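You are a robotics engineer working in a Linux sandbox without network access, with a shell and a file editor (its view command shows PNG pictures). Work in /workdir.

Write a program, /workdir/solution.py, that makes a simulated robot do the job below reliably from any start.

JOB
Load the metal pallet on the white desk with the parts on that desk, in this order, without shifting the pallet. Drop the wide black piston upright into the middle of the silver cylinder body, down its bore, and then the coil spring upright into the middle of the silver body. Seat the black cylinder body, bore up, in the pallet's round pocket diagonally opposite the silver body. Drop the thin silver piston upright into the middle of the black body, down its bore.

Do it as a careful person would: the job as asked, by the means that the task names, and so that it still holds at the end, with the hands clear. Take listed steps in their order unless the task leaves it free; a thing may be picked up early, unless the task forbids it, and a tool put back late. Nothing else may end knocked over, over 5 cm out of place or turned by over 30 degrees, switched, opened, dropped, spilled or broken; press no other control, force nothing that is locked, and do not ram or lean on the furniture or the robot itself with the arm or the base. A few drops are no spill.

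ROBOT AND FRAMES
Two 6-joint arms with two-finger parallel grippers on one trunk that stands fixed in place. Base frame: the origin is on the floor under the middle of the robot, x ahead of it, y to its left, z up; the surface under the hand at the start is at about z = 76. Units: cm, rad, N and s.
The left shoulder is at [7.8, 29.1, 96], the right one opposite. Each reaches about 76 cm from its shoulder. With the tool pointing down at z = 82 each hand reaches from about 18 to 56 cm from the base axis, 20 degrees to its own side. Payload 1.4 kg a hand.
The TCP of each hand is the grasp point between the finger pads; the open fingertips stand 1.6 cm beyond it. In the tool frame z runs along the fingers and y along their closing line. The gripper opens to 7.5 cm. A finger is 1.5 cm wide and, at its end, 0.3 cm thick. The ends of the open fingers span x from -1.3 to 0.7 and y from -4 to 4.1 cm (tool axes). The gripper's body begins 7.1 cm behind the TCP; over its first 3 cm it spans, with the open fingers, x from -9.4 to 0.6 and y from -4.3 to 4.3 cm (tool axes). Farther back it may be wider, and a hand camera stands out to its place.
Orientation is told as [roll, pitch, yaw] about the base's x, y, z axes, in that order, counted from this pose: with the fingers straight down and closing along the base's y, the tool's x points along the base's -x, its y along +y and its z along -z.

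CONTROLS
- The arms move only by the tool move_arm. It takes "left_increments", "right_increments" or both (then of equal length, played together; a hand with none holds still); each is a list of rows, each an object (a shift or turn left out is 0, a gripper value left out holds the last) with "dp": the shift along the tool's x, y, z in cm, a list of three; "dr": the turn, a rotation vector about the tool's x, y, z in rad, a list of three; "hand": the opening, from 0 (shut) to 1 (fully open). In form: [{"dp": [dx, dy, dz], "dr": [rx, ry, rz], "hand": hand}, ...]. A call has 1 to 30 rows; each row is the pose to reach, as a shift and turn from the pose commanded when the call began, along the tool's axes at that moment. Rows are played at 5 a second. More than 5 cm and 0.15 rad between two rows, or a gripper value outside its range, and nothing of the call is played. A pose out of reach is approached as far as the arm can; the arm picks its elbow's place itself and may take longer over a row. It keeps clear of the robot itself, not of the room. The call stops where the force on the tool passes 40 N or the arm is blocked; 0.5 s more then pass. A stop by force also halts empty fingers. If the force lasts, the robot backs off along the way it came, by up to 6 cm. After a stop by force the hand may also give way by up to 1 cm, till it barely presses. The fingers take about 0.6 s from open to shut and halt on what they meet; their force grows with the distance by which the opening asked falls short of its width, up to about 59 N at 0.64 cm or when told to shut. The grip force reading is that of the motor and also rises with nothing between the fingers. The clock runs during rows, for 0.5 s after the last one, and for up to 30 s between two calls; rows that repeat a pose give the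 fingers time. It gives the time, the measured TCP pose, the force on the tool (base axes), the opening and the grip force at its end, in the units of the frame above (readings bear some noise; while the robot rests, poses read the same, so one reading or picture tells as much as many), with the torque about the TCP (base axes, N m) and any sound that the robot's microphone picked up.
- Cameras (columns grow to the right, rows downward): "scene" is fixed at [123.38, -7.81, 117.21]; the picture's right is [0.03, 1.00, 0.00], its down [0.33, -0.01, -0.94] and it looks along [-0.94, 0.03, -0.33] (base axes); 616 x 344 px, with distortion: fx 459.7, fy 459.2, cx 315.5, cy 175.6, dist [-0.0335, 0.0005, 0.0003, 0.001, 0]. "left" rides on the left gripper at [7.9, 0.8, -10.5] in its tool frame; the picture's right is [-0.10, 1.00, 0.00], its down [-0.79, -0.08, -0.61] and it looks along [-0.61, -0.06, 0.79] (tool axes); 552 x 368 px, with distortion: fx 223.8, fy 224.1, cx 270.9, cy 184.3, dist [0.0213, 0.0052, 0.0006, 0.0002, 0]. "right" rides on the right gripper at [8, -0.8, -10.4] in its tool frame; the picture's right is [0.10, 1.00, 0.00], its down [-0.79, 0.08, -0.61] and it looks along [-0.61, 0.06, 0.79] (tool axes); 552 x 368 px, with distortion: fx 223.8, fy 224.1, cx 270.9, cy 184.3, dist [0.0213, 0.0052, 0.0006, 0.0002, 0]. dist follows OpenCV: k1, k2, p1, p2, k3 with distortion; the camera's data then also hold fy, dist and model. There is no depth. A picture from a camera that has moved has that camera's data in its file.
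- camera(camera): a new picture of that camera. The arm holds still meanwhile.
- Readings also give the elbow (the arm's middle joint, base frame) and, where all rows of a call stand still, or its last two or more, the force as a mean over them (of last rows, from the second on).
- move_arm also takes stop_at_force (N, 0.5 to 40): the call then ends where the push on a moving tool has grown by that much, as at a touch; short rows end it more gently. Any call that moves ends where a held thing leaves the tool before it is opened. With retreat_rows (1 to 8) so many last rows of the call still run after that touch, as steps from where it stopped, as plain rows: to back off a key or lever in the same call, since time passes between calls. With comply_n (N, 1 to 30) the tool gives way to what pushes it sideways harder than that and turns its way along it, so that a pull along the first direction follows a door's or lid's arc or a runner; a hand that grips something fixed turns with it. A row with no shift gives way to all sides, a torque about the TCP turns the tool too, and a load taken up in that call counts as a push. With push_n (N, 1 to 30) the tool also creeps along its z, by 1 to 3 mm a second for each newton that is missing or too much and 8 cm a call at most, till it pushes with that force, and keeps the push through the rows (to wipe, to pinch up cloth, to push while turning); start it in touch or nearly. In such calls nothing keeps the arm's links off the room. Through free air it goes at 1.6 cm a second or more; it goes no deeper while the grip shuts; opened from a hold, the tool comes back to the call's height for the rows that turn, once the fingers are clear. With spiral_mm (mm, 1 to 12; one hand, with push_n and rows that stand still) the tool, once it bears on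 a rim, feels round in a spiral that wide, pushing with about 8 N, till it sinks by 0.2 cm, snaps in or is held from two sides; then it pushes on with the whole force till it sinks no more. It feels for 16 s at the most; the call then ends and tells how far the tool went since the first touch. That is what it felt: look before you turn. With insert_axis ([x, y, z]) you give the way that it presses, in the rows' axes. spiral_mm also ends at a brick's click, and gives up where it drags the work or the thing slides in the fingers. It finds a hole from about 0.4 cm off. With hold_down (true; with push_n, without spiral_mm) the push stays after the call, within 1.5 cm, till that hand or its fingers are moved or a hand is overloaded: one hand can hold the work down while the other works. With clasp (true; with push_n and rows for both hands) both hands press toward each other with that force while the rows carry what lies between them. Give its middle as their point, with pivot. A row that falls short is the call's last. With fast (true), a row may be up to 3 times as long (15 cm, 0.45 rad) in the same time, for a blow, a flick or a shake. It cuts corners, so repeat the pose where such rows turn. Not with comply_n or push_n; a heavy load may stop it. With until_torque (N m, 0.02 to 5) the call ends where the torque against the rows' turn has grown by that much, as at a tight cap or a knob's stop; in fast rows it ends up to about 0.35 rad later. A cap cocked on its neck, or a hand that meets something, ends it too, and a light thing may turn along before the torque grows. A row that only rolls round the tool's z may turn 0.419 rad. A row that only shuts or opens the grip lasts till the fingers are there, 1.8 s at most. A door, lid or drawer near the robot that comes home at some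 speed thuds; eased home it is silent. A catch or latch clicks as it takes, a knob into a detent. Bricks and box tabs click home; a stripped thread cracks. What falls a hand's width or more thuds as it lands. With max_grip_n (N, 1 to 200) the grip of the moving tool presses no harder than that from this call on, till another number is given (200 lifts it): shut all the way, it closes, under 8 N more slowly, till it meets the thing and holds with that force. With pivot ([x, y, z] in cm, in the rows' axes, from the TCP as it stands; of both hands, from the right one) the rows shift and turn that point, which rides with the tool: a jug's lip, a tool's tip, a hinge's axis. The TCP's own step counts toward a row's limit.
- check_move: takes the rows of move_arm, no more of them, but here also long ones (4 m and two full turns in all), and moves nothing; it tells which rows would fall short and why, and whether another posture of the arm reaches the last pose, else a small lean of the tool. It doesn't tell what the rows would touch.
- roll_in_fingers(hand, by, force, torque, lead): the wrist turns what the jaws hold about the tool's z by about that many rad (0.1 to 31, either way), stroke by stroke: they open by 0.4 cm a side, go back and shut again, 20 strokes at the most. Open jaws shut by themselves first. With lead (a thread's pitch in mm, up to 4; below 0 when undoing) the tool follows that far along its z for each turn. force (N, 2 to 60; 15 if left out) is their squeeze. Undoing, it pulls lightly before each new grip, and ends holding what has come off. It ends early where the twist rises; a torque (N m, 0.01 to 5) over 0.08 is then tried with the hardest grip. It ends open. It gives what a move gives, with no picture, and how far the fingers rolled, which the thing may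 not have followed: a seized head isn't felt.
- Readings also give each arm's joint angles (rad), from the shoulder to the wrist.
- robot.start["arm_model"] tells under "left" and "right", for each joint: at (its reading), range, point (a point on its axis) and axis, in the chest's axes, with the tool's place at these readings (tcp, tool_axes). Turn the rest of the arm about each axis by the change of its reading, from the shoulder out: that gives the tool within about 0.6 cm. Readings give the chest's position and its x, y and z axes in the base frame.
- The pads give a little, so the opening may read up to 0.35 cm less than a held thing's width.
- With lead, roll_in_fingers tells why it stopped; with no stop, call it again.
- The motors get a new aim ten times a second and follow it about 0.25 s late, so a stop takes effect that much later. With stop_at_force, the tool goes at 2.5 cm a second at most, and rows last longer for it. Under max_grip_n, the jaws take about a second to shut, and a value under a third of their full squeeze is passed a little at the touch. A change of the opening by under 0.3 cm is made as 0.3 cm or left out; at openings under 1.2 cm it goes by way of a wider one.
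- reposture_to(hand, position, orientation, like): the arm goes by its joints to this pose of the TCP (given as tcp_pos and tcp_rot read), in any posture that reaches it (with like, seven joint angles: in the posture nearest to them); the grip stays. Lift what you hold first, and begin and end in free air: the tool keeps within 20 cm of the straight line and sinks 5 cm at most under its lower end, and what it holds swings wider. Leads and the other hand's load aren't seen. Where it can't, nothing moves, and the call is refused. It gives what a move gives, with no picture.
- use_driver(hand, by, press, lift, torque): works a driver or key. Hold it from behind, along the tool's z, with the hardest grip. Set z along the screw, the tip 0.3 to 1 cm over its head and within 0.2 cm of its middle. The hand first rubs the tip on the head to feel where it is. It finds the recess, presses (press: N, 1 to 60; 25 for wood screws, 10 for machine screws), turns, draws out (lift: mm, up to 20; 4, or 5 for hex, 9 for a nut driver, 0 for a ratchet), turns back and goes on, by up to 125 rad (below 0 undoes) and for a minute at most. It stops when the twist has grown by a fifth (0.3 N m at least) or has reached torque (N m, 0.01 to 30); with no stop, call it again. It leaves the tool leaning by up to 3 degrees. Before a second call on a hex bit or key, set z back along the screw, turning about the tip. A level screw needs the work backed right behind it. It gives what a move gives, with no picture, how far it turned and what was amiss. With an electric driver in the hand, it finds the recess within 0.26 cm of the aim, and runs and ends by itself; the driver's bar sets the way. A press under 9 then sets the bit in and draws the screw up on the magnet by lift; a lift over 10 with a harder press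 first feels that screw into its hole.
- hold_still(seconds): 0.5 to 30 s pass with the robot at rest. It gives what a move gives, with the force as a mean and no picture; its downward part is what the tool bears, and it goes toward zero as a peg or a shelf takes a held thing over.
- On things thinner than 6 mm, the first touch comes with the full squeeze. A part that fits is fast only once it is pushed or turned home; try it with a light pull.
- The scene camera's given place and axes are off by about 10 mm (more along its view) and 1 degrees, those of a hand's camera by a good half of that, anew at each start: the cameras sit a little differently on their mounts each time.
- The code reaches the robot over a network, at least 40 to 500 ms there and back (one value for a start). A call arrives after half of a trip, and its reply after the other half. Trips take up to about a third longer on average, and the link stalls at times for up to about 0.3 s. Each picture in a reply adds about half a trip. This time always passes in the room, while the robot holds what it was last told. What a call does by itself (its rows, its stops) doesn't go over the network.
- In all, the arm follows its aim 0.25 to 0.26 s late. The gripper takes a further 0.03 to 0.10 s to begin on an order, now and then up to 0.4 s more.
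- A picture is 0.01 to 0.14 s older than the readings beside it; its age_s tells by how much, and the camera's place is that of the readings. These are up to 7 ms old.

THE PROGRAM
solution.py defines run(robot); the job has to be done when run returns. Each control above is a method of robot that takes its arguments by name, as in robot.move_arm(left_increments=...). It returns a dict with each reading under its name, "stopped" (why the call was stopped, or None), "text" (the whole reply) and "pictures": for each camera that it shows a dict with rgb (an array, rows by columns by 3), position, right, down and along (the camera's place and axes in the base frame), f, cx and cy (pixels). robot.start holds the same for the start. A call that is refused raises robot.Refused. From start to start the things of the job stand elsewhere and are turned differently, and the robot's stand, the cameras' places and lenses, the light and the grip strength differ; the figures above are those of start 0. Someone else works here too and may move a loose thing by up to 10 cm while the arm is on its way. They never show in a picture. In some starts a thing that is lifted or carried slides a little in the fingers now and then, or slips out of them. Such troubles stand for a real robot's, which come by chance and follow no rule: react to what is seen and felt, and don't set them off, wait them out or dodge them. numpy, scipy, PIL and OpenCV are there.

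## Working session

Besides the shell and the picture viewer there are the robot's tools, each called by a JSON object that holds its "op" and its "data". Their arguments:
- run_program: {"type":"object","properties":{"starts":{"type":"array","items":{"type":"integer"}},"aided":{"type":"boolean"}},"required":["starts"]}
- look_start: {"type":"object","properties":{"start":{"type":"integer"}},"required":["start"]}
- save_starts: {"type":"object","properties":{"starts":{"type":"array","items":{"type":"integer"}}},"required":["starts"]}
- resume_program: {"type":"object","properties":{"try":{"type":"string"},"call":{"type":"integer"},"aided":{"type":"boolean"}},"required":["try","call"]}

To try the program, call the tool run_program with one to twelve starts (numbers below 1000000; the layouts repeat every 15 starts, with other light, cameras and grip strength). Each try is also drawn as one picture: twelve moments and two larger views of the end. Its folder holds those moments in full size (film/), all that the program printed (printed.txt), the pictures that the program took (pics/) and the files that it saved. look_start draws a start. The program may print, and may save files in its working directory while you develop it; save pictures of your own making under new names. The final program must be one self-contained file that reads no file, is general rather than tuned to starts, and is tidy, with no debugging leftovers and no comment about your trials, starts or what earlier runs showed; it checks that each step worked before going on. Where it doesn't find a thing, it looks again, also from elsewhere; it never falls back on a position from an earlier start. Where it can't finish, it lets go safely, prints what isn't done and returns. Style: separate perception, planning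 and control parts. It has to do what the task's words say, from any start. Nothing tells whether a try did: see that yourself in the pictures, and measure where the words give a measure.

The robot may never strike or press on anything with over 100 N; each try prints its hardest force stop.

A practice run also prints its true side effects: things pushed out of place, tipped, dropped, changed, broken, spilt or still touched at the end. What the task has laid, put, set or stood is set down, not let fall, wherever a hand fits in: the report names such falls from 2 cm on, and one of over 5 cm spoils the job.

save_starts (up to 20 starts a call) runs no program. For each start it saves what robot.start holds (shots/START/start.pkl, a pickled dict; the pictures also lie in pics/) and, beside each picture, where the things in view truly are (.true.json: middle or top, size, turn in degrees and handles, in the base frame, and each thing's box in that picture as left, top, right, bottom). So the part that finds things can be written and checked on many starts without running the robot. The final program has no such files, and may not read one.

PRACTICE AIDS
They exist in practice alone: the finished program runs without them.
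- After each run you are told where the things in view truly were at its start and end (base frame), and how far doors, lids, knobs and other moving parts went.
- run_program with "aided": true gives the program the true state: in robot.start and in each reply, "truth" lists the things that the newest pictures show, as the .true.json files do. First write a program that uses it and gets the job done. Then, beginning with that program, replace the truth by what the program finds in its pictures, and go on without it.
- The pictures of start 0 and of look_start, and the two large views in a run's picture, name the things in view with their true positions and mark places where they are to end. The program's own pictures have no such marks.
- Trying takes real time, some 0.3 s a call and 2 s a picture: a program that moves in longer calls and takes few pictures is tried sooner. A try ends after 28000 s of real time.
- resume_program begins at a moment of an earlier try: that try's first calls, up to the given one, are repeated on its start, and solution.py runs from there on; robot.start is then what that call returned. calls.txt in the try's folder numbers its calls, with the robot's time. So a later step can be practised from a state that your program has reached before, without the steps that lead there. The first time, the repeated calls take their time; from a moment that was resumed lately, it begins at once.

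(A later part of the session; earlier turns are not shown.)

```bash
cd /workdir; sed -n '/=== coil/,/=== black/p' runs/009_start4/log.txt | cut -c1-190; echo; sed -n '/=== coil/,/=== black/p;/=== thin/,$p' runs/009_start2/log.txt | cut -c1-190
```

```text
[48] ===== coil spring
[48] {'cost': 0.41, 'side': 'right', 'pitch': 0.68, 'pick_heading': 0.55, 'place_heading': 0.4, 'tilt': 0.0} 1.9s
[49]    go n 15 miss [ 0.07 -0.94 -3.65]
[50] r coil spring q 0.92 sup 49 inn [-0.2 -0.1 -0.2 -0.7 -1.   0. ] err [-0.34 -0.16 -0.01] tilt 0/0
[51]    go n 3 miss [-0.56 -0.11 -1.72]
[52] r coil spring q 0.86 sup 49 inn [ 0.2 -0.5 -0.2 -0.9 -1.2  0.6] err [-0.22 -0.27 -0.04] tilt 0/0
[53]    go n 5 miss [ 0.83  0.16 -0.41]
[54] r coil spring q 0.78 sup 47 inn [ 0.2  0.1 -0.  -1.1 -0.7 -0.1] err [-0.02 -0.07 -0.04] tilt 0/0
[55]    go n 1 miss [0.53 0.01 0.6 ]
[56] width 0 -> 1.41 15.1
[57] r coil spring q 0.80 sup 33 inn [  0.5  -0.7   0.1 -11.1  -0.8   0.1] held [1.05 0.01 2.16] ax [-0.63 -0.   -0.78] sd [ 0.49  0.38  0.35 18.28 13.11] err [-0.62 -0.64  0.07] tilt 0/1
[58]    go n 4 miss [1.12 0.   0.92] foot [-136.57   91.6   -38.13] F [0.6, 0.2, -2.4]
[59] r coil spring q 0.82 sup 33 inn [ 0.3  0.3 -0.2 -3.8  9.9  0.1] held [1.04 0.01 2.16] ax [-0.64 -0.01 -0.77] sd [ 0.48  0.36  0.34 14.21 11.69] err [-0.55 -0.24  0.17] tilt 1/1
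[60]    go n 15 miss [ 0.01 -0.79  2.44] foot [-0.12  1.44 27.34] F [-7.3, -3.4, -0.5]
[61] r coil spring q 0.84 sup 33 inn [ 0.3  0.2 -0.2  1.3 -0.6  0. ] held [1.03 0.01 2.19] ax [-0.64 -0.01 -0.77] sd [ 0.47  0.35  0.34 12.03 10.71] err [ 0.59  0.12 -0.8 ] tilt 1/0
[62]    go n 4 miss [-1.68  1.47 -3.45] foot [-2.22  1.81  3.38] F [-5.8, -3.0, 0.9]
[63] r coil spring q 0.67 sup 11 inn [ -0.   -0.1   0.  -11.9  -0.3  -0. ] held [1.04 0.01 2.18] ax [-0.64 -0.   -0.77] sd [ 0.47  0.35  0.34 11.69 10.46] err [ 1.28 -0.52 -0.46] tilt 0/1
[64]    go n 1 miss [ 1.14 -1.17  1.81] foot [ 1.04 -1.2   6.18] F [-6.8, -2.2, -0.2]
[65]    go n 1 miss [-0.62  0.28 -3.61] foot [-0.82 -0.46  0.88] F [5.9, 3.4, -2.3]
[66]    go n 1 miss [ 0.99 -1.13  4.47] foot [ 0.96 -0.67  8.85] F [2.5, 0.5, -1.5]
[67]    go n 1 miss [ 0.24 -0.34  0.84] foot [ 0.09 -0.35  5.35] F [9.0, 4.6, -0.5]
[68]    go n 2 miss [-1.02  0.32 -1.16] foot [-1.19  0.21 -1.13] F [-4.1, -1.8, 1.0]
[69]    go n 1 miss [ 0.7  -0.26  0.96] foot [ 0.77  0.02 -1.61] F [-5.7, -3.9, 0.1]
[70]    go n 1 miss [-0.96  0.06 -4.12] foot [-1.08  0.06 -9.1 ] F [0.0, 0.9, 1.6]
[71] r coil spring q 0.00 sup 0 inn [0. 0. 0. 0. 0. 0.] held [1.04 0.01 2.18] ax [-0.64 -0.   -0.77] sd [ 0.47  0.35  0.34 11.69 10.46] err [ 1.09 -0.46 -1.02] tilt 1/1
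[72] width 2.5 -> 1.56 0.1
[73]    go n 6 miss [-0.97  0.27 -4.53]
[74] r pallet q 0.48 sup 226 inn [-0.2 -0.4  1.1 -1.1  0.2 -0.3]
[75]    go n 7 miss [ 0.46 -0.14 -5.94]
[76] r pallet q 0.54 sup 260 inn [-1.7 -2.9  1.7 -4.3  2.2 -1.7]
[76] ===== black cylinder body

[45] ===== coil spring
[45] {'cost': 0.35, 'side': 'right', 'pitch': 0.61, 'pick_heading': 0.3, 'place_heading': 0.32, 'tilt': 0.0} 1.8s
[46]    go n 10 miss [ 1.06 -1.59  1.05]
[47] r pallet q 0.56 sup 232 inn [ 0.3  0.6 -0.1  0.4 -2.1  1.2]
[47] r coil spring q 0.66 sup 49 inn [ 0.5 -0.5 -0.  -1.2 -0.2 -0. ] err [ 0.47 -0.52 -0.  ] tilt 0/0
[48]    go n 3 miss [-0.03  0.17  0.73]
[49] r pallet q 0.51 sup 162 inn [ 0.6  0.6 -1.1  1.2 -0.9  0.5]
[49] r coil spring q 0.48 sup 49 inn [-0.1  0.1 -0.   0.   0.4 -0.1] err [ 0.54 -0.5  -0.01] tilt 0/0
[50]    go n 6 miss [ 0.58 -0.32  1.72]
[51] r coil spring q 0.32 sup 48 inn [ 0.1  0.4 -0.1  0.8  0.3 -0.2] err [ 0.58 -0.45 -0.01] tilt 0/0
[52]    go n 1 miss [ 2.31 -0.05  1.22]
[53]    go n 1 miss [ 1.49 -0.07  1.65]
[54]    go n 1 miss [-0.63 -0.21 -0.  ]
[55] width 0 -> 1.4 12.3
[56] r coil spring q 0.45 sup 30 inn [-0.   0.2  0.2 32.3 -7.7 -0. ] held [0.59 0.05 2.15] ax [-0.56 -0.02 -0.83] sd [ 0.46  0.23  0.37 22.32 14.28] err [ 0.6  -0.32  0.15] tilt 0/1
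[57]    go n 4 miss [-0.73  0.57 -1.73] foot [-57.09  -4.98 -40.72] F [-0.4, 0.2, -2.4]
[58] r coil spring q 0.36 sup 34 inn [-2.5  0.3 -2.7  4.9 76.5  0. ] held [0.95 0.15 2.21] ax [-0.62 -0.05 -0.78] sd [ 0.84  0.28  0.43 21.11 33.4 ] err [-1.53  0.39 -2.61] tilt 0/4
[59]    go n 8 miss [-0.51  0.33  1.32] foot [-1.12 -1.24 26.64] F [-2.0, -1.1, 0.3]
[60] r coil spring q 0.79 sup 30 inn [  3.5  -0.    2.3 -19.2 -36.5  -0.4] held [0.55 0.04 2.24] ax [-0.6  -0.02 -0.8 ] sd [ 0.84  0.32  0.44 16.3  22.  ] err [ 1.94  0.67 -0.63] tilt 3/2
[61]    go n 4 miss [-1.33  0.56 -1.17] foot [-1.57  0.6   5.74] F [-1.5, -1.0, 2.0]
[62] r pallet q 0.57 sup 206 inn [ 0.4  0.2 -0.3  1.4 -1.1 -0. ]
[62] r coil spring q 0.96 sup 11 inn [ -0.3  -0.2   0.2  -2.8 -19.7   0. ] held [0.57 0.03 2.21] ax [-0.59 -0.01 -0.81] sd [ 0.81  0.31  0.44 15.29 20.05] err [ 2.    0.63 -0.87] tilt 2/1
[63]    go n 1 miss [1.27 0.09 1.32] foot [1.3  0.19 5.77] F [-6.5, -2.5, 0.1]
[64]    go n 1 miss [-0.57  0.06 -2.02] foot [-0.71  0.32  2.43] F [4.8, 1.6, -0.3]
[65]    go n 1 miss [2.68 0.24 4.73] foot [ 2.9  -0.08  4.71] F [-5.9, -2.8, 0.8]
[66]    go n 2 miss [ 1.76 -0.18  2.59] foot [1.75 0.01 0.07] F [6.7, 2.8, 0.7]
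[67]    go n 2 miss [ 2.84 -0.26  4.67] foot [ 3.06 -0.04 -0.34] F [6.3, 1.9, -0.3]
[68]    go n 2 miss [4.38 0.18 7.15] foot [ 4.74 -0.22  0.18] F [7.0, 2.5, 1.2]
[69]    go n 3 miss [ 5.51 -0.    9.34] foot [ 5.83 -0.23  0.43] F [6.2, 2.9, 1.6]
[70]    go n 3 miss [ 6.42 -0.43 11.04] foot [ 6.77 -0.26  0.21] F [5.5, 1.8, 1.7]
[71]    go n 3 miss [ 7.68 -0.11 13.18] foot [ 8.13 -0.48  0.46] F [5.4, 0.8, 1.0]
[72] r pallet q 0.57 sup 205 inn [-0.2  0.6  0.1  2.2 -2.8 -0.1]
[72] r coil spring q 0.83 sup 11 inn [  0.1  -0.    0.   -0.4 -15.7   0.1] held [0.57 0.03 2.21] ax [-0.58 -0.01 -0.81] sd [ 0.79  0.31  0.43 14.71 18.99] err [ 2.29 -0.14  0.28] tilt 9/9
[73] width 2.5 -> 2.5 0.1
[74]    go n 5 miss [-0.61  0.68 -0.67]
[76]    go n 10 miss [-0.01  0.43  0.91]
[77] ===== black cylinder body
[108] ===== thin silver piston
[108] {'cost': 2.09, 'side': 'left', 'pitch': 0.94, 'pick_heading': -0.63, 'place_heading': -0.46, 'tilt': 0.08} 5.5s
[109]    go n 17 miss [-0.02  0.38  0.17]
[110] l thin silver q 0.68 sup 64 inn [ 1.  -1.3 -0.8 -2.7 -3.3  0.1] err [ 0.23 -0.61  0.44] tilt 0/0
[111]    go n 3 miss [-2.04  0.79 -1.52]
[112] l thin silver q 0.61 sup 59 inn [ 0.7 -0.6 -0.1 -0.8 -0.9  0.1] err [ 0.34 -0.74  0.44] tilt 0/0
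[113]    go n 1 miss [ 1.47 -1.35  0.83]
[114]    go n 1 miss [-1.39  0.43 -1.41]
[115]    go n 5 miss [-0.51 -0.23 -0.68]
[116] l thin silver q 0.65 sup 46 inn [ 0.3 -0.6  0.1  0.1 -0.1  0.5] err [ 0.35 -0.91  0.45] tilt 0/0
[117]    go n 1 miss [2.77 0.13 2.59]
[118]    go n 1 miss [ 0.52 -0.34 -0.26]
[119] width 0 -> 0.66 17.3
[120] l thin silver q 0.51 sup 34 inn [ 0.1 -0.7  0.2 -5.2 -8.7  0. ] held [ 1.13 -0.02  2.26] ax [-0.8  0.  -0.6] sd [ 0.55  0.52  0.25 15.05 12.31] err [ 0.17 -1.41 -0.4 ] tilt 1/0
[121]    go n 4 miss [2.66 0.02 1.99] foot [-184.25 -112.82  -32.89] F [-0.3, -0.4, -3.1]
[122] l thin silver q 0.67 sup 33 inn [ -0.1   0.    0.2 -25.5 -14.4  -0. ] held [ 1.12 -0.02  2.24] ax [-0.79  0.01 -0.61] sd [0.53 0.48 0.24 9.   8.28] err [-0.05 -1.7   0.48] tilt 1/2
[123]    go n 19 miss [ 1.81 -1.23  3.42] foot [ 0.6  -4.37 28.75] F [2.5, -0.8, 1.3]
[124] l thin silver q 0.53 sup 35 inn [ 0.2 -0.2  0.  -4.9 -6.8 -0. ] held [ 1.11 -0.02  2.25] ax [-0.79  0.02 -0.62] sd [0.52 0.47 0.24 7.81 7.62] err [ 0.55 -0.13  0.39] tilt 6/4
[125]    go n 4 miss [-2.22 -0.08 -3.  ] foot [-3.64 -0.06  3.98] F [-1.8, 0.4, 1.9]
[126] l thin silver q 0.43 sup 29 inn [ 0.1 -0.1  0.  -1.9 -3.5 -0. ] held [ 1.11 -0.02  2.25] ax [-0.78  0.01 -0.62] sd [0.52 0.46 0.24 7.36 7.32] err [ 0.78 -1.1  -0.25] tilt 7/5
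[127]    go n 1 miss [-0.26  0.24  0.38] foot [-1.77  0.38  4.84] F [-7.7, 2.7, 0.0]
[128]    go n 1 miss [-0.28 -0.37  1.25] foot [-1.73  0.36  1.3 ] F [-0.2, -0.3, 1.7]
[129]    go n 1 miss [ 2.61 -0.18  3.61] foot [ 1.9  -0.13  1.29] F [-9.7, 2.9, 0.3]
[130]    go n 2 miss [2.95 0.29 6.07] foot [ 3.02 -0.34  1.28] F [-1.9, 0.3, 0.7]
[131]    go n 2 miss [ 3.93 -0.1   7.45] foot [ 4.54 -0.25  0.91] F [-4.4, 1.1, 0.1]
[132]    go n 3 miss [ 5.66 -0.25  9.26] foot [ 6.7  -0.3   0.89] F [6.5, -2.9, 0.9]
[133]    go n 3 miss [ 6.56 -0.16 10.69] foot [ 7.41 -0.52  0.5 ] F [6.5, -3.2, 0.2]
[134]    go n 3 miss [ 7.59  0.25 12.65] foot [ 8.49 -0.38  0.68] F [5.7, -3.3, 0.1]
[135] l thin silver q 0.79 sup 29 inn [ 0.   0.  -0.   0.1  1.2  0. ] held [ 1.11 -0.02  2.25] ax [-0.78  0.02 -0.62] sd [0.51 0.44 0.24 6.34 6.49] err [ 0.99 -0.78  0.12] tilt 2/4
[136] width 1.8 -> 1.79 0.1
[137]    go n 6 miss [ 0.58  0.62 -2.34]
[138] l black cylin q 0.57 sup 90 inn [-0.  -0.1  0.   0.1 -1.5 -0.2] err [ 0.17 -0.21 -0.77] tilt 0/0
[139]    go n 10 miss [0.99 0.32 8.82]
[140] l black cylin q 0.71 sup 91 inn [ 0.  -0.1  0.1  0.6 -1.1 -0.3] err [ 0.21 -0.2  -0.78] tilt 0/0
[141]    go n 11 miss [-0.75 -2.21 -1.1 ]
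```

View /workdir/runs/009_start4/film.png

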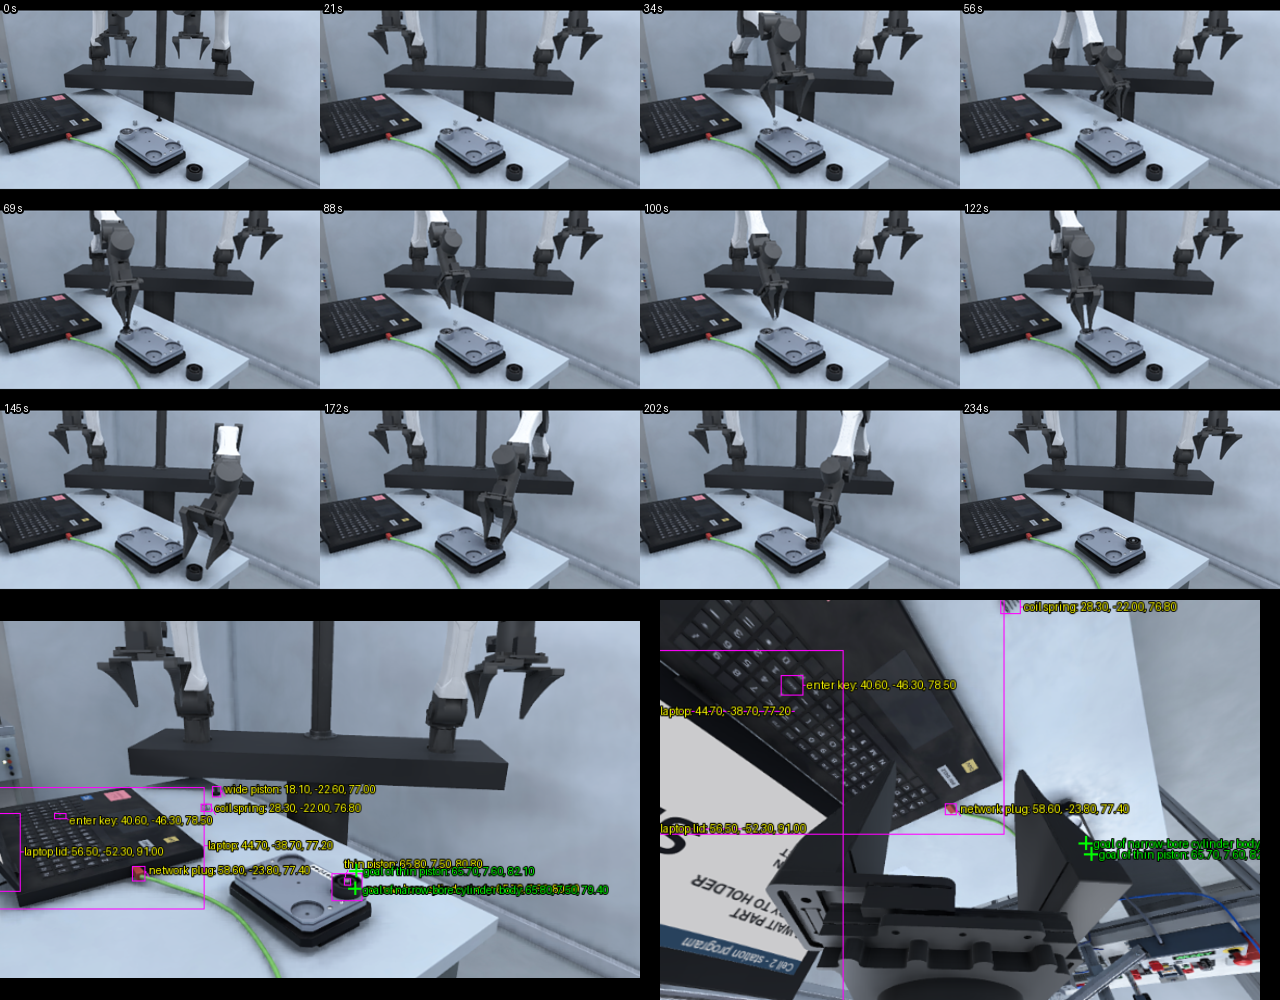

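```bash
cd /workdir; ls; ls src dev runs; wc -l src/*; cat src/a_geometry.py src/b_shapes.py
```

```text
dev
pics
runs
shots
solution.py
src
start0
view
dev:
__pycache__
an1.py
an2.py
an3.py
an4.py
an5.py
base0.py
build.py
dbg.py
dims.pkl
dims2.pkl
dv.py
f1.py
f2.py
f3.py
fit0.py
kin0.py
mont.py
pal_006_start13.pkl
pal_006_start5.pkl
poses.pkl
sol.py
t1.py
t2.py
t3.py
t4.py
t5.py
v1.py
vis0.py
x1.py
z1.py

runs:
002_start1
003_start0
004_start0
004_start18
005_start0
006_start13
006_start5
007_start0
008_start5
009_start0
009_start1
009_start2
009_start3
009_start4
009_start6

src:
a_geometry.py
b_shapes.py
c_perception.py
d_estimation.py
e_planning.py
f_control.py
g_job.py
  166 src/a_geometry.py
  111 src/b_shapes.py
  174 src/c_perception.py
  220 src/d_estimation.py
  153 src/e_planning.py
  119 src/f_control.py
  171 src/g_job.py
 1114 total
"""Loads the pallet: wide piston and spring into the silver body, black body into its pocket, thin piston into that.

Lengths are in cm and angles in rad. A pose is a 4 x 4 matrix; a twist is [shift, rotation vector] in a pose's own axes.

    geometry     poses, convex solids and the shapes of the things
    perception   finds and measures shapes in pictures
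    estimation   one Kalman filter over the arms' errors, the cameras' mounts and the things' poses
    planning     reach, clearance and the choice of arm and grip
    control      moves the soft arms by their readings and by sight
    job          the four steps, each checked before the next
"""
from dataclasses import dataclass

import cv2
import numpy as np
from scipy.spatial import ConvexHull

# ======================================================================================================================
# Geometry
# ======================================================================================================================

X, Y, Z = np.eye(3)
DESK_Z = 76.0


def rotation(vector):
    return cv2.Rodrigues(np.asarray(vector, float))[0]


def pose(position=(0, 0, 0), axes=np.eye(3)):
    result = np.eye(4)
    result[:3, :3], result[:3, 3] = axes, position
    return result


def moved(twist):
    return pose(twist[:3], rotation(twist[3:]))


def inverse(a):
    return pose(-a[:3, :3].T @ a[:3, 3], a[:3, :3].T)


def turn_of(axes):
    """The rotation vector of a rotation matrix."""
    sine = np.array([axes[2, 1] - axes[1, 2], axes[0, 2] - axes[2, 0], axes[1, 0] - axes[0, 1]]) / 2
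    size, cosine = np.linalg.norm(sine), (np.trace(axes) - 1) / 2
    if cosine < -0.99:
        return cv2.Rodrigues(np.ascontiguousarray(axes))[0].ravel()
    return sine * (np.arctan2(size, cosine) / size if size > 1e-12 else 1.0)


def twist_between(a, b):
    step = inverse(a) @ b
    return np.r_[step[:3, 3], turn_of(step[:3, :3])]


def carry(a, points):
    return np.asarray(points) @ a[:3, :3].T + a[:3, 3]


def shifted(a, shift):
    return pose(shift) @ a


def unit(vectors):
    return vectors / np.maximum(np.linalg.norm(vectors, axis=-1, keepdims=True), 1e-12)


def orthonormal(axes):
    u, _, vt = np.linalg.svd(axes)
    return u @ vt


def circle(radius, centre=(0, 0), count=36):
    angles = np.arange(count) * 2 * np.pi / count
    return np.c_[np.cos(angles), np.sin(angles)] * radius + centre


def octagon(a, b, chamfer):
    half = np.array([[a, chamfer - b], [a, b - chamfer], [a - chamfer, b], [chamfer - a, b]])
    return np.vstack([half, -half])


def at_height(outline, z):
    return np.c_[outline, np.full(len(outline), z)]


class Solid:
    """The convex hull of some corners."""

    def __init__(self, corners):
        self.corners = np.asarray(corners, float)
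        self.planes = np.unique(ConvexHull(self.corners).equations.round(6), axis=0)

    def distance(self, points):
        """A lower bound of each point's distance; negative inside."""
        return (points @ self.planes[:, :3].T + self.planes[:, 3]).max(axis=-1)

    def entry(self, eye, points, margin):
        """Where each ray (0 at the eye, 1 at its point) enters the solid, grown by the margin; inf where it misses."""
        depth = margin - self.planes[:, :3] @ eye - self.planes[:, 3]
        rate = (points - eye) @ self.planes[:, :3].T
        rate[np.abs(rate) < 1e-9] = 1e-9
        crossing = depth / rate
        enters = np.where(rate < 0, crossing, 0).max(axis=1)
        leaves = np.where(rate > 0, crossing, np.inf).min(axis=1)
        return np.where(enters < leaves, enters, np.inf)


class Shape:
    """Solids, and sample points on their edges with the contrast that each is expected to show.

    An edge lies between two faces and has three signed weights: as an outline against the background, as an outline
    against the thing itself (for both, positive means darker inside), and as a crease (positive: first face brighter).
    """

    def __init__(self, spacing):
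        self.spacing = spacing
        self.solids = []
        self.edges = np.zeros((0, 15))

    def add_edge(self, start, end, face_a, face_b, weights):
        if any(weights):
            count = max(1, round(np.linalg.norm(end - start) / self.spacing))
            points = start + (np.arange(count)[:, None] + 0.5) / count * (end - start)
            rest = np.tile(np.r_[unit(end - start), face_a, face_b, weights], (count, 1))
            self.edges = np.vstack([self.edges, np.hstack([points, rest])])

    def add_rim(self, outline, z, cap, weights, slope=None):
        corners = at_height(outline, z)
        for start, end in zip(corners, np.roll(corners, -1, axis=0)):
            outward = unit(np.cross(end - start, Z))
            self.add_edge(start, end, cap, outward if slope is None else cap + slope * outward, weights)

    def add_mark(self, outline, z, weight):
        """A patch on a top face; a positive weight means brighter inside."""
        self.add_rim(outline, z, Z, (0, 0, weight), slope=0.01)

    def add_prism(self, outline, low, high, top=(0, 0, 0), bottom=(0, 0, 0), sides=(0, 0, 0)):
        self.solids.append(Solid(np.vstack([at_height(outline, low), at_height(outline, high)])))
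        self.add_rim(outline, high, Z, top)
        self.add_rim(outline, low, -Z, bottom)
        corners = at_height(outline, low)
        outward = unit(np.cross(np.roll(corners, -1, axis=0) - corners, Z))
        for corner, before, after in zip(corners, np.roll(outward, 1, axis=0), outward):
            self.add_edge(corner, corner + (high - low) * Z, before, after, sides)

    def seen_from(self, eye):
        """The visible edge points, their tangents, the directions to their brighter sides and their weights."""
        points, tangents, face_a, face_b, weights = np.split(self.edges, 5, axis=1)
        sight = unit(eye - points)
        facing_a, facing_b = (face_a * sight).sum(axis=1), (face_b * sight).sum(axis=1)
        outline, crease = (facing_a > 0) != (facing_b > 0), np.minimum(facing_a, facing_b) > 0.08
        keep = outline | (crease & (weights[:, 2] != 0))
        points, tangents, face_a, face_b, weights, outline = (
            a[keep] for a in (points, tangents, face_a, face_b, weights, outline))
        entry = np.full(len(points), np.inf)
        for solid in self.solids:
            entry = np.minimum(entry, solid.entry(eye, points, -0.02))
        weight = np.where(outline, np.where(np.isinf(entry), weights[:, 0], weights[:, 1]), weights[:, 2])
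        brighter = unit(np.where(outline[:, None], face_a + face_b, face_a - face_b)) * np.sign(weight)[:, None]
        keep = (entry > 1) & (weight != 0)
        return points[keep], tangents[keep], brighter[keep], np.abs(weight[keep])


# The pallet's frame lies on the desk under its middle; a part's frame lies in the middle of its foot.
POCKETS = np.array([[-3.3, 5.75], [3.3, -5.75], [3.3, 5.75], [-3.3, -5.75]])
SILVER_POCKET, BLACK_POCKET = POCKETS[:2]
PLATE_TOP, POCKET_FLOOR, SILVER_TOP = 4.06, 3.4, 5.9
DARK = (1, 0, 0)


def pallet_shape():
    shape = Shape(spacing=0.5)
    shape.add_prism(octagon(5.46, 8.25, 0.91), 2.75, PLATE_TOP, top=(0.2, -0.4, 0.6), bottom=(0, -1, 0))
    shape.add_prism(octagon(6.06, 8.76, 1.0), 1.05, 2.24, top=DARK, bottom=(0.4, 0, 0), sides=DARK)
    for centre in POCKETS[1:]:
        shape.add_mark(circle(2.05, centre), PLATE_TOP, -0.7)
    shape.add_mark(np.array([[5.15, -2.78], [5.15, 2.78], [3.82, 2.78], [3.82, -2.78]]), PLATE_TOP, 0.4)
    shape.add_mark(circle(0.22, count=8), PLATE_TOP, -0.7)
    shape.add_prism(circle(2.0, SILVER_POCKET), PLATE_TOP, SILVER_TOP, top=(0, 0, 0.6), sides=(0.4, 0.4, 0))
    for radius, weight in ((1.7, -0.5), (1.25, 1), (1.05, -1)):
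        shape.add_mark(circle(radius, SILVER_POCKET, 24), SILVER_TOP, weight)
    return shape


def black_piston_shape():
    shape = Shape(spacing=0.15)
    shape.add_prism(circle(1.0), 0, 0.4, top=DARK, bottom=DARK, sides=DARK)
    shape.add_prism(circle(0.4, count=20), 0.4, 2.1, top=DARK, sides=DARK)
    return shape


def silver_piston_shape():
    shape = Shape(spacing=0.15)
    shape.add_prism(circle(0.8), 0, 0.4, top=(-1, 0, 1), bottom=(0.3, 0, 0), sides=(0.3, 0, 0))
    shape.add_prism(circle(0.4, count=20), 0.4, 2.1, top=(-1, 0, 1), sides=(0.3, 1, 0))
    return shape


def spring_shape():
    shape = Shape(spacing=0.15)
    shape.add_prism(circle(0.75), 0, 1.4, top=DARK, bottom=DARK, sides=(0.7, 0, 0))
    return shape


def black_body_shape():
    shape = Shape(spacing=0.25)
    shape.add_prism(circle(2.0, count=48), 0, 2.2, top=(1, 0, 0.3), bottom=DARK, sides=DARK)
    for radius, weight in ((1.7, -0.3), (1.25, 0.7), (0.85, -0.7)):
        shape.add_mark(circle(radius, count=24), 2.2, weight)
    return shape


# A finger in the tool's axes, with y counted outward from its pad: the outline that the hand's camera sees.
FINGER_OUTLINE = np.array([[-4.92, 0, -4.0], [-0.52, 0, 1.6], [0.67, 0, 1.6], [0.67, 0.26, 1.6], [0.67, 0.74, -1.07],
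                           [0.67, 1.76, -3.5]])
FINGER_ROOT = np.array([[0.67, 0, -7.1], [0.67, 2.6, -7.1], [0.67, 2.2, -4.5], [-7.2, 0, -7.1], [-7.2, 2.0, -7.1]])


def box(low, high):
    return Solid([[x, y, z] for x in (low[0], high[0]) for y in (low[1], high[1]) for z in (low[2], high[2])])


def gripper_shape(width):
    shape = Shape(spacing=0.15)
    eye = np.array([8.0, 0, -10.5])
    for sign in (1, -1):
        outline, root = ((a + width / 2 * Y) * [1, sign, 1] for a in (FINGER_OUTLINE, FINGER_ROOT))
        for start, end in zip(outline, outline[1:]):
            facing = unit(eye - start)
            outward = sign * unit(np.cross(facing, end - start))
            shape.add_edge(start, end, facing, facing + 0.01 * outward, (0, 0, -1))
        shape.solids.append(Solid(np.vstack([outline, root])))
    shape.solids.append(box((-9.4, -5, -12), (1.0, 5, -4.3)))
    return shape


@dataclass(eq=False)
class Thing:
    name: str
    shape: Shape
    radius: float
    height: float
    clarity: float              # the least quality of a fit that counts as seeing it
    grip_width: float = 0.0     # its thickness between the pads
    grip_height: float = 0.0    # of the fingertips over its foot
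    squeeze: float = 0.0


PALLET = Thing("pallet", pallet_shape(), 10.2, SILVER_TOP, 0.45)
WIDE_PISTON = Thing("wide black piston", black_piston_shape(), 1.0, 2.1, 0.45, 0.8, 1.05, 20)
SPRING = Thing("coil spring", spring_shape(), 0.75, 1.4, 0.35, 1.5, 0.6, 12)
BLACK_BODY = Thing("black cylinder body", black_body_shape(), 2.0, 2.2, 0.45, 4.0, 1.05, 25)
THIN_PISTON = Thing("thin silver piston", silver_piston_shape(), 0.8, 2.1, 0.35, 0.8, 1.05, 20)
PARTS = (WIDE_PISTON, SPRING, BLACK_BODY, THIN_PISTON)


@dataclass
class Step:
    """A part and the round hole that it goes into. The hole's place and heights are told in its host's frame."""
    part: Thing
    host: Thing
    centre: np.ndarray
    rim: float
    floor: float
    depth: float    # how far below the rim the part is let go
    tilt: float     # by which it enters


STEPS = (Step(WIDE_PISTON, PALLET, SILVER_POCKET, SILVER_TOP, 3.75, 0.6, 0.13),
         Step(SPRING, PALLET, SILVER_POCKET, SILVER_TOP, 4.15, 0.4, 0.0),
         Step(BLACK_BODY, PALLET, BLACK_POCKET, PLATE_TOP, POCKET_FLOOR, 0.6, 0.07),
         Step(THIN_PISTON, BLACK_BODY, np.zeros(2), 2.2, 0.3, 0.6, 0.13))
```

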